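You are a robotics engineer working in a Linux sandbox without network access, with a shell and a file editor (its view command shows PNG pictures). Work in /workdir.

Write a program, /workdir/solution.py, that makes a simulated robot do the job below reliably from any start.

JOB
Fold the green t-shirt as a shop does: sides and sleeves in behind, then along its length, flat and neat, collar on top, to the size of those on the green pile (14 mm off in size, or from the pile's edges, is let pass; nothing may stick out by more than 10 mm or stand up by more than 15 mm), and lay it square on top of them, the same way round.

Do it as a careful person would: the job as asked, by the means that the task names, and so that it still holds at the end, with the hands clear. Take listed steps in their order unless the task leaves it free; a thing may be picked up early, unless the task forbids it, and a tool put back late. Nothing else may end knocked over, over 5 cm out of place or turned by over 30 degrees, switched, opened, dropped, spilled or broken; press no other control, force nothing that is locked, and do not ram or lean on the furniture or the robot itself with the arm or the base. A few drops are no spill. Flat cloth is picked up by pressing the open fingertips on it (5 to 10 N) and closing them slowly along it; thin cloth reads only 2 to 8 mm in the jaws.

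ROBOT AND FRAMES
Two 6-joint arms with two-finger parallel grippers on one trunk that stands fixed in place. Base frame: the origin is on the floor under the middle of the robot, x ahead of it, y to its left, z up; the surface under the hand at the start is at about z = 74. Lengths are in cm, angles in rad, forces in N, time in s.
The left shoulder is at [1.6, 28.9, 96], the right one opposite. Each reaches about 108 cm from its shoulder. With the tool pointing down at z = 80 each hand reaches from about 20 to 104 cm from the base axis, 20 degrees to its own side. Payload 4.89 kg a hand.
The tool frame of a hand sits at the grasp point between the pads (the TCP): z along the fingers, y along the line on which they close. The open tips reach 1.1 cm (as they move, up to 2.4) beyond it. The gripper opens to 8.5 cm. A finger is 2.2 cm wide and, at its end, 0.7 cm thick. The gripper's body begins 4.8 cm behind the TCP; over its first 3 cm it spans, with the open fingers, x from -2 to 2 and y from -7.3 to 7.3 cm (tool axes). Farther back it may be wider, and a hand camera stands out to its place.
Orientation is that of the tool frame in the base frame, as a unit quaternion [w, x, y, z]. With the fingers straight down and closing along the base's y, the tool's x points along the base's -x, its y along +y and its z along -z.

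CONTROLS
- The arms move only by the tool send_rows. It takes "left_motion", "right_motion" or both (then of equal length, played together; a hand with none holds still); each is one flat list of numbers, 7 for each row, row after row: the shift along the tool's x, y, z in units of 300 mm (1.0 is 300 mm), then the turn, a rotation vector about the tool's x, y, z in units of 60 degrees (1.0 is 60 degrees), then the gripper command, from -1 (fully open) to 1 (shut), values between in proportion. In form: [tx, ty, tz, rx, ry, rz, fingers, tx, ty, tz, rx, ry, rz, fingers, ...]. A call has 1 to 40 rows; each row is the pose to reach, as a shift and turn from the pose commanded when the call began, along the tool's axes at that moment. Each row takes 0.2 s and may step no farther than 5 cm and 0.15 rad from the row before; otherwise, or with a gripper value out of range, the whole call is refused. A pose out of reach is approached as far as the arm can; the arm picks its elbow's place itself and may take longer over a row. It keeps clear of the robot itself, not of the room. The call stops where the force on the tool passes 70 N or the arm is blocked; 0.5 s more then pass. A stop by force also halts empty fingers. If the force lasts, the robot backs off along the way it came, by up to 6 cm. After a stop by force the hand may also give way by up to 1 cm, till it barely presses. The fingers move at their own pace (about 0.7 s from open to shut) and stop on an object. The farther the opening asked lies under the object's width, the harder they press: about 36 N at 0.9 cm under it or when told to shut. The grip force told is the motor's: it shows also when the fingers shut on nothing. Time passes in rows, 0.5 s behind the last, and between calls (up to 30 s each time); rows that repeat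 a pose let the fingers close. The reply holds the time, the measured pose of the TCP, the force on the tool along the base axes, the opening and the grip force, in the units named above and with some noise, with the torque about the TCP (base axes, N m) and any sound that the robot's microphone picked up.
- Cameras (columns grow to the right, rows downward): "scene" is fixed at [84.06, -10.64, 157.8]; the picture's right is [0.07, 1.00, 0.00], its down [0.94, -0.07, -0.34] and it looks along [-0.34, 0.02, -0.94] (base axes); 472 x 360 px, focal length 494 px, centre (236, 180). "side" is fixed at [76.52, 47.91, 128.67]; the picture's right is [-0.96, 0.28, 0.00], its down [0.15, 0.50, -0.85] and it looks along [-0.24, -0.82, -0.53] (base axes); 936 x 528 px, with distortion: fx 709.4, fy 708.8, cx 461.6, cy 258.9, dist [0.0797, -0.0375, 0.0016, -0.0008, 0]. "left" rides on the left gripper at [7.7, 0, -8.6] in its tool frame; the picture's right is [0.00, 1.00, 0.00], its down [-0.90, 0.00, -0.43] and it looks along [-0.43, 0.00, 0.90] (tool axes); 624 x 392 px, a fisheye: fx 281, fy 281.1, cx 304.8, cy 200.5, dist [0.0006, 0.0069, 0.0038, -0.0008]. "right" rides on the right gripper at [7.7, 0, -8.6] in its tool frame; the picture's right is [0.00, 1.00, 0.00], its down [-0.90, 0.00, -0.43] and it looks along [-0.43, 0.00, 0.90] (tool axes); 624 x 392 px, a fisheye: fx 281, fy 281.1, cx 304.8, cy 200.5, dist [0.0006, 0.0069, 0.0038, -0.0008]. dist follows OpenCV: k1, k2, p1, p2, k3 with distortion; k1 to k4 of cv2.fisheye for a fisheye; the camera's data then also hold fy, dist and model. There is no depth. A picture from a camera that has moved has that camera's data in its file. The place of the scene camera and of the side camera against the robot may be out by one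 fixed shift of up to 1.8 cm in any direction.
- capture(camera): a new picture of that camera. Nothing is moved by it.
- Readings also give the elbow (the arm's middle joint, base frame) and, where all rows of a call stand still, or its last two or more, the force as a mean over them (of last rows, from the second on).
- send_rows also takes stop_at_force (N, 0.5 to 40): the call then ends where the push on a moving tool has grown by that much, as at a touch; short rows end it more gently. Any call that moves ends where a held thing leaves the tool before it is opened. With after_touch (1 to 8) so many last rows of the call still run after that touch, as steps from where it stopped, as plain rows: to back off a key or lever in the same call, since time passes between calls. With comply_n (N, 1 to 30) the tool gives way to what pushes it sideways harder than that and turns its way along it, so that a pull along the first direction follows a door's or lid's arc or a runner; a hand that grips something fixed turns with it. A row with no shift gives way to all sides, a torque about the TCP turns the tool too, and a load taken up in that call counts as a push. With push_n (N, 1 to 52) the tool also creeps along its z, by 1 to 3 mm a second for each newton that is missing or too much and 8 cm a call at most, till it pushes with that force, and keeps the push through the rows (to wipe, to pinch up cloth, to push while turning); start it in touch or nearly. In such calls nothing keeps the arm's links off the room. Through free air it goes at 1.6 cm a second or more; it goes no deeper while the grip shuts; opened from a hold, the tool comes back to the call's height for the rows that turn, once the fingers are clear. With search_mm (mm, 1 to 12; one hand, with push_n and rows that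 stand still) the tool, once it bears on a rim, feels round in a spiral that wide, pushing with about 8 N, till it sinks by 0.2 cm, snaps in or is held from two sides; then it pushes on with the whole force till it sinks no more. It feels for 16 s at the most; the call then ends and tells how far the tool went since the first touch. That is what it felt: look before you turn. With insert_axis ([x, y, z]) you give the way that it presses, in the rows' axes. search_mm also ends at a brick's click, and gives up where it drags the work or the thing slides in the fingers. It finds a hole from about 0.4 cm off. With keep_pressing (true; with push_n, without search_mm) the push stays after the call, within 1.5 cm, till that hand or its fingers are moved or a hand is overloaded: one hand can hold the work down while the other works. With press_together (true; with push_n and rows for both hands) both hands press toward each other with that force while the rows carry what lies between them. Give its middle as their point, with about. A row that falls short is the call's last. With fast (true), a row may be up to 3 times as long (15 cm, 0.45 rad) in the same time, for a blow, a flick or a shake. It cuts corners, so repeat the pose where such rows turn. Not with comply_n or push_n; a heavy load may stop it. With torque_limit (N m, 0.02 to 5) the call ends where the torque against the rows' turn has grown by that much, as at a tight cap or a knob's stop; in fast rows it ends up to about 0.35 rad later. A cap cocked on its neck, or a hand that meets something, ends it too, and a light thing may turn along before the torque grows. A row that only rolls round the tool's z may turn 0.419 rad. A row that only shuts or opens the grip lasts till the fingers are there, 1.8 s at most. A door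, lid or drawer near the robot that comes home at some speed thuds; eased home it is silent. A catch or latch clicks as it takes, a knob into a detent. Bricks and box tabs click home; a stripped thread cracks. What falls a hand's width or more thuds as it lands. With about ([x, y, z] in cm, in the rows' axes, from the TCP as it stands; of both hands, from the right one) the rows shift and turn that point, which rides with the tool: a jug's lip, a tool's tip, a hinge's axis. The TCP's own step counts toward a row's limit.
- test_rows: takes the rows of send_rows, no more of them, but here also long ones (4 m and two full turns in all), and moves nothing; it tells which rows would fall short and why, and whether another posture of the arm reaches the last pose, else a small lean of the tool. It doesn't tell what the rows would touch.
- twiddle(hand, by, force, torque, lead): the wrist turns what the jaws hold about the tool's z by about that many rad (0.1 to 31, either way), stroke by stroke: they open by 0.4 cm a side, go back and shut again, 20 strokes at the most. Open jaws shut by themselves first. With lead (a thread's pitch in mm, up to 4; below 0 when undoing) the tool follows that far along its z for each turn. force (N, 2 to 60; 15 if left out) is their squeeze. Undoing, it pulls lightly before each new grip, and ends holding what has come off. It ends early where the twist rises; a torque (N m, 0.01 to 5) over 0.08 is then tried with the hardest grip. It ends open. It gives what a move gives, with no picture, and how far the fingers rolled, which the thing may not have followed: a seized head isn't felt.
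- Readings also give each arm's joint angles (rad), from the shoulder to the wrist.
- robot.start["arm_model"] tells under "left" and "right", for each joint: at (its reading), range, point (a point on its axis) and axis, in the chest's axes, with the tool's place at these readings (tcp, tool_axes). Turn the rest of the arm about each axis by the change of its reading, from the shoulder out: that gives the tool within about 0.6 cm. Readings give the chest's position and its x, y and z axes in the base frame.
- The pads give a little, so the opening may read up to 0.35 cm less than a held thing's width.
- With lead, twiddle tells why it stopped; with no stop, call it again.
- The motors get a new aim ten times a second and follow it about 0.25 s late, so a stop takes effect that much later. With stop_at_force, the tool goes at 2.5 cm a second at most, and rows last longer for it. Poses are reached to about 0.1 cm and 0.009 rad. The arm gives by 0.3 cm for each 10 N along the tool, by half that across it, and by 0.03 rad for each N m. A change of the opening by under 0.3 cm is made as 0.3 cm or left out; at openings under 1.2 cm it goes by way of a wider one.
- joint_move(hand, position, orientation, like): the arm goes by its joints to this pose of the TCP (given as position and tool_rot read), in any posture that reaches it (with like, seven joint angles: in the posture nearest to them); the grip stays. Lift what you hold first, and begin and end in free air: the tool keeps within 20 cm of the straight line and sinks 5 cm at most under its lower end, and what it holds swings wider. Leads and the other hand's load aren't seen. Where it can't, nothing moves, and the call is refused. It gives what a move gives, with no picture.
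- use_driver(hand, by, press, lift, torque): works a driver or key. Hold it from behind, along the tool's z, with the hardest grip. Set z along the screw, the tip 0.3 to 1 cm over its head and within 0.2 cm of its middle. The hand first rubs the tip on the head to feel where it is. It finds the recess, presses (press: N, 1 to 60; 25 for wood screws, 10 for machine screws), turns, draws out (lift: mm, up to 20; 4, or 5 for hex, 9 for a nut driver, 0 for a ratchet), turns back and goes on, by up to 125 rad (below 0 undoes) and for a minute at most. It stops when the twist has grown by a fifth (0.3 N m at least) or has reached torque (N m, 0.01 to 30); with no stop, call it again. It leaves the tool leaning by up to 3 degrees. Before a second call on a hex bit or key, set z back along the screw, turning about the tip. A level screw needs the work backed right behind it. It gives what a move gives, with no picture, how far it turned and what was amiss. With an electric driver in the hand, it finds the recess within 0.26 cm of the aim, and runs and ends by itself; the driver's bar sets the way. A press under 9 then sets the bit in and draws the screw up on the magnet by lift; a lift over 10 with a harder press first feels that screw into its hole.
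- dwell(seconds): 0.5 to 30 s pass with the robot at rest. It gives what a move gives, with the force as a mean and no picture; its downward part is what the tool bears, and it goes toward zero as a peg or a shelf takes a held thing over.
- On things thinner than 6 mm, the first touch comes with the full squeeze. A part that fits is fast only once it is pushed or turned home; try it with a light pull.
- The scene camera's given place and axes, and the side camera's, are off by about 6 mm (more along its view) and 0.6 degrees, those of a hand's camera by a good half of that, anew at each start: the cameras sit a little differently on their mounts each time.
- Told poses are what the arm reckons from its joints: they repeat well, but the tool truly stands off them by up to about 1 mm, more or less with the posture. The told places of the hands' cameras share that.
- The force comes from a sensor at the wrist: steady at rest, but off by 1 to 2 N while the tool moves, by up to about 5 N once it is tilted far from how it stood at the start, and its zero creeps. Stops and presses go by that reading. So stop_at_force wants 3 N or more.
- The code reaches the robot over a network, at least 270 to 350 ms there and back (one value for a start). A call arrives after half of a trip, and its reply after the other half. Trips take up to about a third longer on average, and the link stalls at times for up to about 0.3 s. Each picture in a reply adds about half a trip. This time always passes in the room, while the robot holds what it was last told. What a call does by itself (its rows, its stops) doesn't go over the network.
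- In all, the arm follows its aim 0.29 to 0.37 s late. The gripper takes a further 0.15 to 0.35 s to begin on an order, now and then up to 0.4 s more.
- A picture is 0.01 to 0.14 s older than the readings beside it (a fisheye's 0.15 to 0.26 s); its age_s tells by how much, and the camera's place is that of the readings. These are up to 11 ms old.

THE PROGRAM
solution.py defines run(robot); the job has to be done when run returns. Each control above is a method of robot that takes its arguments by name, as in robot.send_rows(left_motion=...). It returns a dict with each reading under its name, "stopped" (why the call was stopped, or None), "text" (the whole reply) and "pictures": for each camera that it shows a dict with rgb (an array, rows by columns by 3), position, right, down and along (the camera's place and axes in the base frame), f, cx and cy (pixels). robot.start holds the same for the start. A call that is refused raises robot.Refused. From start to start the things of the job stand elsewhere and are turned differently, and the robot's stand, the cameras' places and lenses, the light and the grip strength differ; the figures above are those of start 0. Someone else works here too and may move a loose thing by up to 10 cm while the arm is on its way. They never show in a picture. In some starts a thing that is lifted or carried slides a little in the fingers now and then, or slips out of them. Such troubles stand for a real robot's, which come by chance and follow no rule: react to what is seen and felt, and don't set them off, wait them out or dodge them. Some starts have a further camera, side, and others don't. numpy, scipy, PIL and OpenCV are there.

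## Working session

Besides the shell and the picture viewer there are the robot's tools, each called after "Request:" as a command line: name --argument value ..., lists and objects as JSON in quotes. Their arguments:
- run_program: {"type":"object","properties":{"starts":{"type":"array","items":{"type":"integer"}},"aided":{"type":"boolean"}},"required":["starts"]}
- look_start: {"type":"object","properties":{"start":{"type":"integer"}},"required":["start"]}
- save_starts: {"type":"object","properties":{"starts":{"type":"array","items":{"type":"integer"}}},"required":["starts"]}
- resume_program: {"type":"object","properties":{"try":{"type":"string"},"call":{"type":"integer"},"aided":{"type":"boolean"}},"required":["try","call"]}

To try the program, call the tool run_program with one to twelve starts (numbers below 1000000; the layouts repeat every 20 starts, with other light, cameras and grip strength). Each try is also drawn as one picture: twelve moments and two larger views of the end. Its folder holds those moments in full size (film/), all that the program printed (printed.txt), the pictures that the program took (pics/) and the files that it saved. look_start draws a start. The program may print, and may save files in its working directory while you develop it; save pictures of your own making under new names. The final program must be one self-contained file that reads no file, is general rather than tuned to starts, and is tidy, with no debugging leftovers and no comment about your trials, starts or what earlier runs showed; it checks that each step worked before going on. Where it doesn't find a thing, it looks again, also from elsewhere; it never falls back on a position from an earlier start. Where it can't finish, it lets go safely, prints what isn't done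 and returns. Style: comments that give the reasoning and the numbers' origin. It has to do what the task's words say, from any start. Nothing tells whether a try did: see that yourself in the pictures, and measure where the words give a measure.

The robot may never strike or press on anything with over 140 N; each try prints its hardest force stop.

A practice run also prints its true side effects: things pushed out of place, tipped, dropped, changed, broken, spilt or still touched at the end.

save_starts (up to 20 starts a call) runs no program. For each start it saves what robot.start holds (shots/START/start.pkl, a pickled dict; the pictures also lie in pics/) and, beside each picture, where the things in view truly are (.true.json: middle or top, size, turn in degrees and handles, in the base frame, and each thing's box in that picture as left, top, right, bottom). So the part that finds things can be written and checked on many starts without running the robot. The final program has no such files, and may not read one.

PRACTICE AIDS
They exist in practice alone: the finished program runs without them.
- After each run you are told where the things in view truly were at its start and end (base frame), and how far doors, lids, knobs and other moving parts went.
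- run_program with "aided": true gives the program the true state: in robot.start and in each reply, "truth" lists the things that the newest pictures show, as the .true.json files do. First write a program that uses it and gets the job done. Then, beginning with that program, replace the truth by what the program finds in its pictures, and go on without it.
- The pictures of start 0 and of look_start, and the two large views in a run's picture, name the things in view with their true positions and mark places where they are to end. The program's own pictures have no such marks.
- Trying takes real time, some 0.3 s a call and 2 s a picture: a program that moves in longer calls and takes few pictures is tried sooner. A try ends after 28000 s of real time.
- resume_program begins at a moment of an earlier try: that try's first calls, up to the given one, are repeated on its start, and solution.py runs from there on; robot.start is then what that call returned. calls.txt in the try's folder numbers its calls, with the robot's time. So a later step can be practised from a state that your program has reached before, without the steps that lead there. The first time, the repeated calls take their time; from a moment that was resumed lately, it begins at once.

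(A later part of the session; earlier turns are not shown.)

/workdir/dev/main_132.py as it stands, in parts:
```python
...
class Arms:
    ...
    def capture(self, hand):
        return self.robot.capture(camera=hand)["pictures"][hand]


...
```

```bash
cd /workdir; cmp dev/main_132.py solution.py && echo same; python3 dev/an.py 132 400 4 d | cut -c1-230; python3 dev/t34.py 132
```

```text
same
181 98:15.9x15.3(15.5)d1.8 | 113:17.6x15.3(15.3)d0.4 | 141:18.4x15.8(16.0)d0.4 | pile err +0.0 -0.2 -0.0 | C-0.1 F+0.4 L-0.4 R+0.4 -1 | C-0.0 F+0.6 L-0.3 R+0.3 -1
183 87:17.5x15.0(15.0)d0.3 | 116:18.3x15.5(15.9)d0.3 | pile err +0.1 +0.1 +0.5 | C-0.1 F+0.0 L-0.1 R-0.2 -0 | C-0.1 F+0.4 L-0.1 R+0.1 -1
185 88:17.3x14.8(14.8)d0.4 | 117:18.4x15.3(15.7)d0.6 | pile err -0.0 +0.0 -0.1 | C+0.1 F+0.1 L-0.4 R-0.0 -1 | C+0.1 F+0.2 L-0.1 R-0.2 -2
187 97:17.5x15.5(15.6)d0.4 | 126:18.2x16.1(16.3)d0.7 | pile err +0.0 +0.1 -0.1 | C+0.1 F+0.1 L+0.0 R+0.4 -2 | C+0.1 F+0.3 L+0.2 R+0.2 -2
189 87:17.4x15.4(15.6)d0.2 | 117:17.9x16.1(16.3)d0.0 | pile err +0.0 +0.1 +0.5 | C-0.2 F-0.3 L-0.1 R+0.0 +1 | C-0.2 F-0.1 L+0.3 R-0.2 +1
191 87:17.4x14.9(14.9)d0.3 | 116:18.0x15.4(15.4)d0.5 | pile err -0.1 +0.0 +0.8 | C-0.3 F+0.1 L-0.7 R+0.1 +0 | C-0.4 F+0.3 L-0.2 R-0.2 -0
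193 88:17.6x15.3(15.3)d0.4 | 117:18.2x15.7(15.9)d0.4 | pile err +0.1 +0.0 -0.2 | C+0.1 F-0.2 L-0.6 R-0.1 -1 | C+0.2 F+0.1 L-0.5 R-0.2 -2
194 85:17.5x15.1(15.2)d0.1 | 114:18.1x15.8(16.1)d0.1 | pile err -0.0 +0.1 -0.0 | C-0.3 F+0.0 L+0.0 R-0.3 -0 | C-0.3 F+0.2 L+0.2 R-0.4 +0
196 86:17.6x15.3(15.3)d0.3 | 115:17.8x15.9(16.0)d0.1 | pile err -0.1 +0.1 +0.1 | C-0.4 F-0.0 L+0.2 R-0.2 +0 | C-0.5 F+0.2 L+0.6 R-0.3 -0 | C-0.5 F+0.2 L+0.4 R-0.1 -0
197 87:17.4x15.1(15.4)d0.3 | 116:17.9x15.7(16.1)d0.4 | pile err -0.0 +0.0 +0.2 | C-0.3 F+0.0 L-0.0 R-0.1 +1 | C-0.3 F+0.2 L+0.3 R-0.3 +1
199 87:17.4x15.5(15.7)d0.3 | 116:18.0x16.1(16.4)d0.1 | pile err -0.0 +0.0 -0.1 | C-0.1 F+0.0 L-0.2 R+0.2 -1 | C-0.2 F+0.3 L-0.0 R+0.0 -1
200 87:17.2x15.2(15.5)d0.4 | 116:17.7x15.7(16.3)d0.1 | pile err -0.0 +0.1 -0.4 | C-0.3 F-0.2 L+0.3 R-0.5 +0 | C-0.2 F-0.2 L+0.5 R-0.4 +0
181 w 15.8 y -0.3 | left off s +0.35 t -0.22 z -0.23 depth 2.90 | right off s +0.41 t +0.02 z -0.00 depth 3.02 | print +0.02
183 w 15.5 y +8.2 | left off s +0.12 t -0.14 z -0.06 depth 3.03 | right off s -0.02 t -0.07 z -0.08 depth 2.93 | print +0.01
185 w 15.3 y -0.2 | left off s +0.01 t -0.23 z -0.01 depth 3.23 | right off s -0.02 t -0.10 z +0.02 depth 2.81 | print +0.10
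187 w 16.1 y -0.5 | left off s +0.05 t -0.40 z +0.05 depth 3.38 | right off s +0.09 t -0.05 z -0.17 depth 2.92 | print +0.32
189 w 16.1 y +0.1 | left off s -0.22 t -0.30 z -0.01 depth 3.24 | right off s +0.07 t +0.00 z -0.00 depth 2.92 | print +0.20
191 w 15.4 y -0.6 | left off s +0.08 t -0.14 z -0.06 depth 3.05 | right off s -0.03 t +0.01 z +0.11 depth 2.94 | print +0.13
193 w 15.7 y +1.1 | left off s -0.47 t -0.30 z -0.08 depth 3.22 | right off s -0.02 t -0.02 z +0.02 depth 2.89 | print -0.10
194 w 15.8 y +0.2 | left off s +0.06 t -0.21 z -0.05 depth 3.15 | right off s -0.04 t +0.05 z +0.06 depth 2.97 | print -0.06
196 w 15.9 y -0.4 | left off s +0.04 t -0.26 z -0.01 depth 3.21 | right off s -0.06 t -0.10 z -0.18 depth 2.88 | print -0.04
197 w 15.7 y +1.3 | left off s +0.01 t -0.32 z -0.31 depth 3.25 | right off s -0.09 t -0.04 z -0.04 depth 2.96 | print +0.22
199 w 16.1 y +2.5 | left off s -0.06 t -0.32 z -0.08 depth 3.26 | right off s -0.01 t -0.07 z -0.06 depth 2.84 | print +0.06
200 w 15.7 y +0.1 | left off s +0.79 t -0.44 z +0.67 depth 3.43 | right off s -0.26 t -0.14 z -0.09 depth 2.82 | print +0.05
```

View /workdir/dev/s.png

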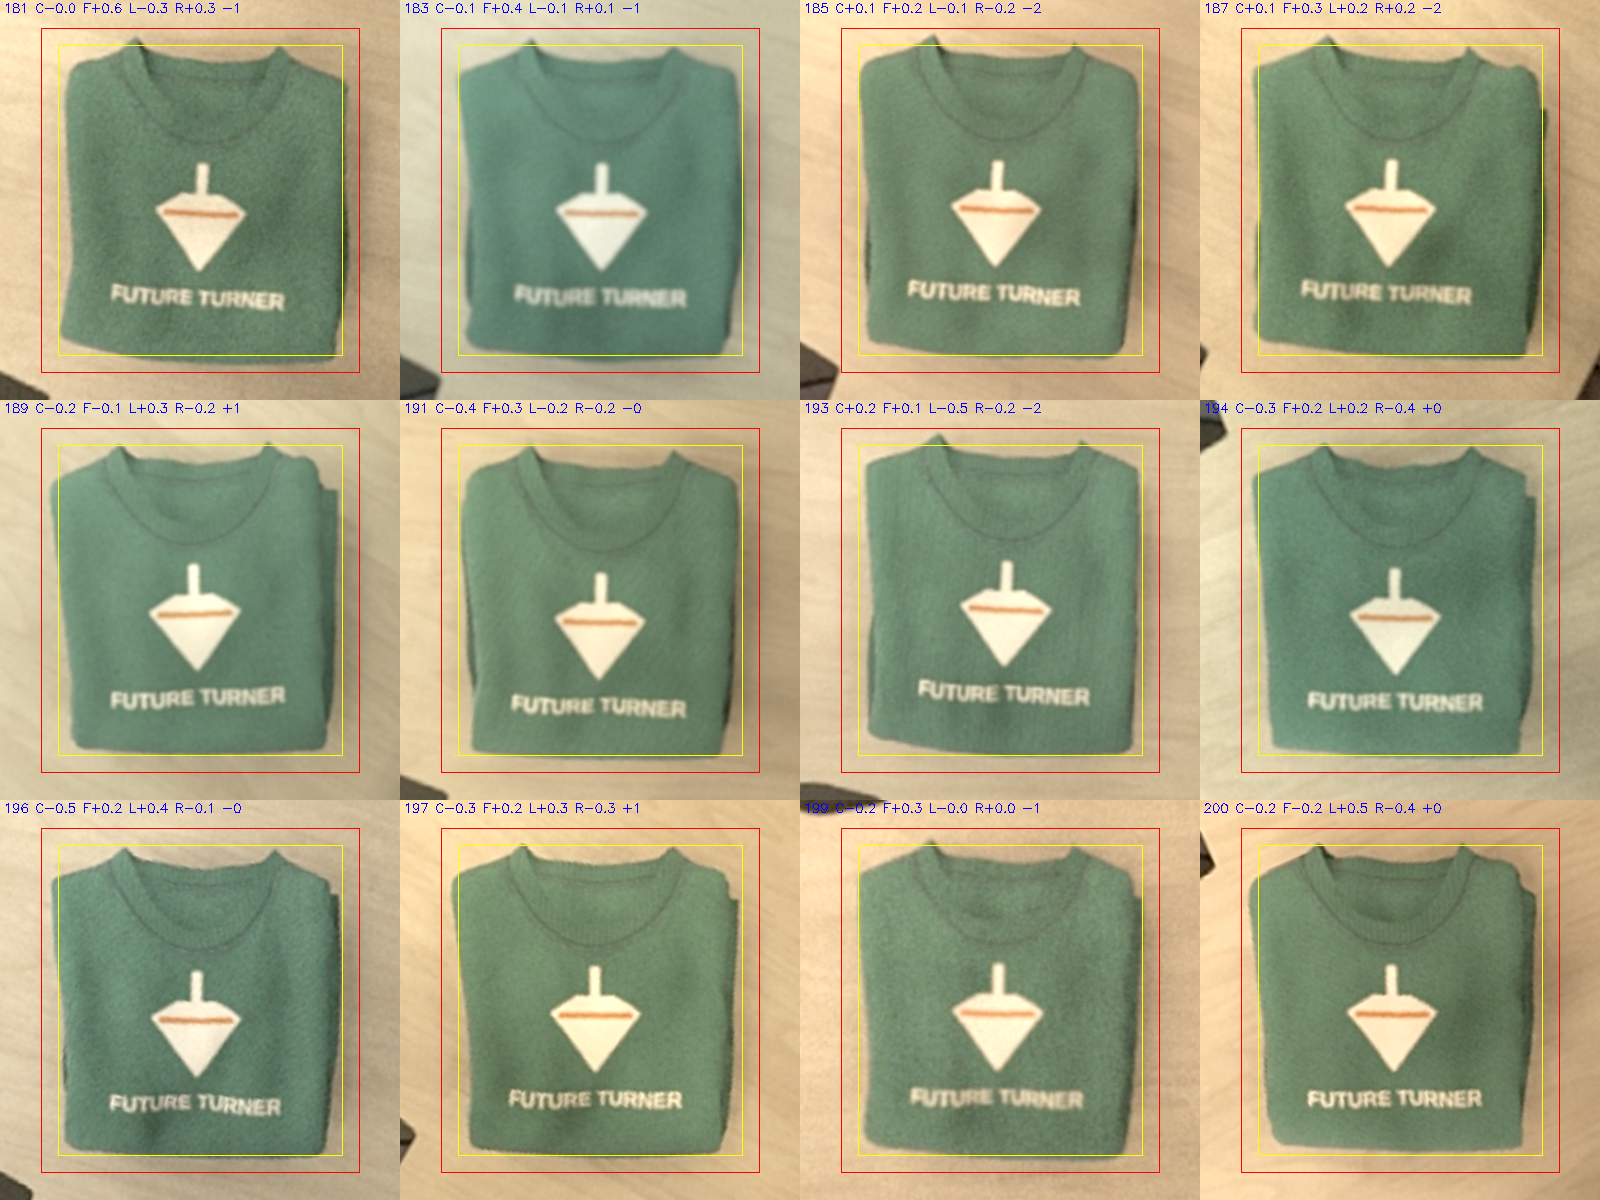

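```bash
cd /workdir && ls runs/132_start181/film; python3 - <<'E'
import cv2,glob,numpy as np
ims=[]
for D in sorted(glob.glob('/workdir/runs/132_*')):
    im=cv2.imread(D+'/film.png'); 
    if not ims: print(im.shape)
    H,W=im.shape[:2]; ims.append((D[-3:],im))
cv2.imwrite('/workdir/dev/s.png',ims[0][1])
E
cat dev/fin.py | head -30; cat dev/zs.py | head -20
```

```text
00_0s.png
01_21s.png
02_46s.png
03_66s.png
04_82s.png
05_108s.png
06_131s.png
07_165s.png
08_199s.png
09_237s.png
10_297s.png
11_338s.png
(1000, 1280, 3)
# fin.py run [px] [n]: the last n straight-down views in the true pile frame, with the pile's rectangle and +1 cm; side view too if n<0
import sys,glob,json,re; sys.path.insert(0,'.'); sys.path.insert(0,'dev')
from main import *
from lib import loadpic
px=int(sys.argv[2]) if len(sys.argv)>2 else 400; ims=[]; H=11.5
for D in sorted(glob.glob('runs/'+sys.argv[1]+'*')):
    st=int(D.split('start')[1]); A=sum((json.load(open(f))['things'] for f in glob.glob(f'shots/{st%20}/pics/*.true.json')),[])
    T=max((t for t in A if t['name'].startswith('folded')),key=lambda t:t['centre'][2]); tf=Frame(*T['centre'][:2],np.radians(T['yaw']+90))
    m=re.search(r'camera (\[.*?\]) (\[.*?\])',open(D+'/printed.txt').read()); e=np.r_[eval(m[1]),np.radians(eval(m[2]))] if m else np.zeros(6)
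    c=[c for c in map(loadpic,sorted(glob.glob(D+'/pics/*right.png'))[-4:]) if c['along'][2]<-0.99][-1]; c['jaw']=8.5; c=corrected(c,e)
    g=np.linspace(H,-H,px); S,Tt=np.meshgrid(g,g,indexing='ij'); u,v,_=project(c,np.dstack([tf.world(np.dstack([S,Tt])),np.full(S.shape,TABLE+5.1)]))
    im=cv2.remap(c['rgb'],u,v,cv2.INTER_CUBIC).astype(float); im=np.clip(im*200/np.percentile(im[...,1],90),0,255); im=(255*(im/255)**0.7).astype(np.uint8)
    P=lambda p:np.round((H-np.array(p)[:,::-1])*px/2/H).astype(np.int32)
    for k,col in ((0,(255,255,0)),(1,(255,0,0))): cv2.polylines(im,[P([(a*(8.9+k),b*(8.15+k)) for a,b in((1,1),(1,-1),(-1,-1),(-1,1))])],True,col)
    V=TopView([c],tf.origin,(16,16),5.1); L=tf.local(V.xy[V.patch(tf.origin)])
    txt='%d s %.1f %.1f t %.1f %.1f'%(st,L[:,0].min(),L[:,0].max(),L[:,1].max(),L[:,1].min()); print(txt)
    cv2.putText(im,txt,(3,14),0,0.5,(0,0,255),1); ims.append(im)
n=min(len(ims),int(sys.argv[3]) if len(sys.argv)>3 else 4)
while len(ims)%n: ims.append(ims[0]*0)
cv2.imwrite('dev/s.png',np.vstack([np.hstack(ims[i:i+n]) for i in range(0,len(ims),n)])[:,:,::-1])
import sys,glob; sys.path.insert(0,'dev')
from lib import *
# zs.py cols size half regex x,y,z [x,y,z ...] : upright virtual views of the last run's pictures that match (points are used in turn, the last one repeats)
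import re,os
cols=int(sys.argv[1]); S=int(sys.argv[2]); half=float(sys.argv[3])
R=sorted(glob.glob('runs/'+os.environ.get('R','')+'*'))[-1]
fs=[f for f in sorted(glob.glob(R+'/pics/*.png')) if re.search(sys.argv[4],os.path.basename(f))]
pts=sys.argv[5:]; ims=[]
for i,f in enumerate(fs):
    P=np.array(list(map(float,pts[min(i,len(pts)-1)].split(','))))
    c=loadpic(f); d=P-np.array(c['position']); d/=np.linalg.norm(d)
    up=UP if abs(d[2])<0.93 else u2(0)
    r_=np.cross(d,up); r_/=np.linalg.norm(r_); dn=np.cross(d,r_)
    g=np.linspace(-half,half,S); V,U=np.meshgrid(g,g,indexing='ij')
    uv=project(c,P+U[...,None]*r_+V[...,None]*dn).astype(np.float32)
    im=cv2.remap(c['rgb'],uv[...,0],uv[...,1],cv2.INTER_CUBIC)
    im=(255*(im/255)**0.6).astype(np.uint8); cv2.putText(im,f.split('/')[-1],(4,14),0,0.45,(255,255,0)); ims.append(im)
while len(ims)%cols: ims.append(ims[0]*0)
cv2.imwrite('dev/s.png',np.vstack([np.hstack(ims[i:i+cols]) for i in range(0,len(ims),cols)])[:,:,::-1])
```

View /workdir/dev/s.png

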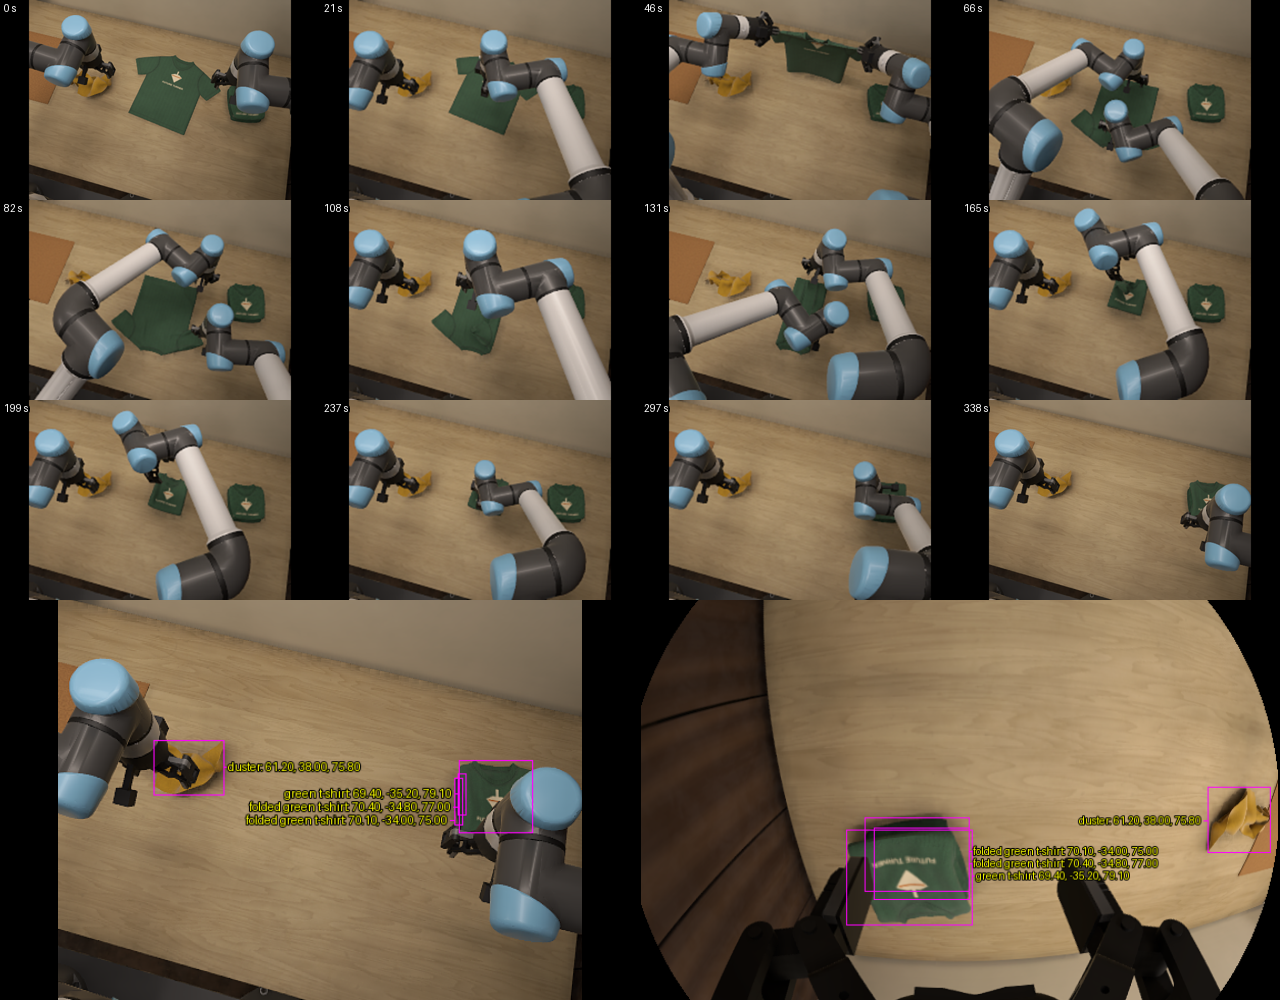

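```bash
cd /workdir; tail -2 runs/132_start181/calls.txt; cat > solution.py <<'E'
def run(robot):
    for camera in ("scene", "right"):
        for t in robot.capture(camera=camera).get("truth", []):
            if "t-shirt" in t["name"]:
                print(camera, {k: v for k, v in t.items() if k in ("name", "centre", "top_z", "size", "corners")})
E
```

```text
160 333.9 s send_rows
161 337.4 s send_rows
```

Request:
resume_program --try "132_start181" --call 161 --aided true

```text
start 181: the program ran to its end; ended at 339 s after 2 calls; force stops 0; side effects: none; picture: runs/133_start181/film.png
truly, at the start (base frame, cm): green t-shirt middle [68.5, -0.4, 74.2], its own corners (two of the hem, then the upper outer ends) [[52.3, 15.4, 74.2], [48.6, -11.2, 74.4], [74.3, -22.3, 74.3], [80.0, 19.1, 74.3]], the middle of its top edge [84.4, -2.6, 74.2], 100% lying open; duster middle [61.2, 38.0, 75.8], its own corners [[58.7, 49.2, 74.5], [60.5, 39.5, 74.1], [70.2, 29.5, 74.8], [55.1, 40.9, 74.3]], 25% lying open; folded green t-shirt middle [70.4, -34.8, 77.0], turned -77.0 degrees; folded green t-shirt middle [70.1, -34.0, 75.0], turned -80.0 degrees
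truly, at the end (base frame, cm): green t-shirt middle [69.4, -35.2, 79.1], its own corners (two of the hem, then the upper outer ends) [[75.3, -31.5, 78.9], [76.1, -37.5, 78.9], [70.7, -31.3, 79.7], [73.6, -38.2, 78.9]], the middle of its top edge [78.4, -33.2, 78.2], 30% lying open; duster middle [61.2, 38.0, 75.8], its own corners [[58.7, 49.2, 74.5], [60.5, 39.5, 74.1], [70.2, 29.5, 74.8], [55.1, 40.9, 74.3]], 25% lying open; folded green t-shirt middle [70.4, -34.8, 77.0], turned -77.0 degrees; folded green t-shirt middle [70.1, -34.0, 75.0], turned -80.0 degrees
scene {'name': 'green t-shirt', 'centre': [69.4, -35.2, 79.1], 'corners': [[63.2, -44.4, 78.4], [78.6, -41.3, 80.0], [76.5, -25.9, 79.0], [61.1, -28.5, 78.8]], 'top_z': 81.1}
scene {'name': 'folded green t-shirt', 'centre': [70.4, -34.8, 77.0], 'size': [16.3, 17.8, 2.0]}
scene {'name': 'folded green t-shirt', 'centre': [70.1, -34.0, 75.0], 'size': [16.3, 17.8, 2.0]}
right {'name': 'green t-shirt', 'centre': [69.4, -35.2, 79.1], 'corners': [[63.2, -44.4, 78.4], [78.6, -41.3, 80.0], [76.5, -25.9, 79.0], [61.1, -28.5, 78.8]], 'top_z': 81.1}
right {'name': 'folded green t-shirt', 'centre': [70.4, -34.8, 77.0], 'size': [16.3, 17.8, 2.0]}
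right {'name': 'folded green t-shirt', 'centre': [70.1, -34.0, 75.0], 'size': [16.3, 17.8, 2.0]}
```

```bash
cd /workdir && cp dev/main_132.py solution.py && cmp solution.py runs/132_start181/solution.py && echo "restored: identical to the tried version"; grep -nE "open\(|np\.load|pickle|imread|imwrite|truth|start [0-9]|TODO" solution.py; python3 -c "import solution; print(solution.run)"
```

```text
restored: identical to the tried version
891:    widths = {"left": 4.2 + carry.deeper, "right": 4.2}    # the outer fingers start 1.3 cm beyond the edges
<function run at 0x7f8e2c128ea0>
```

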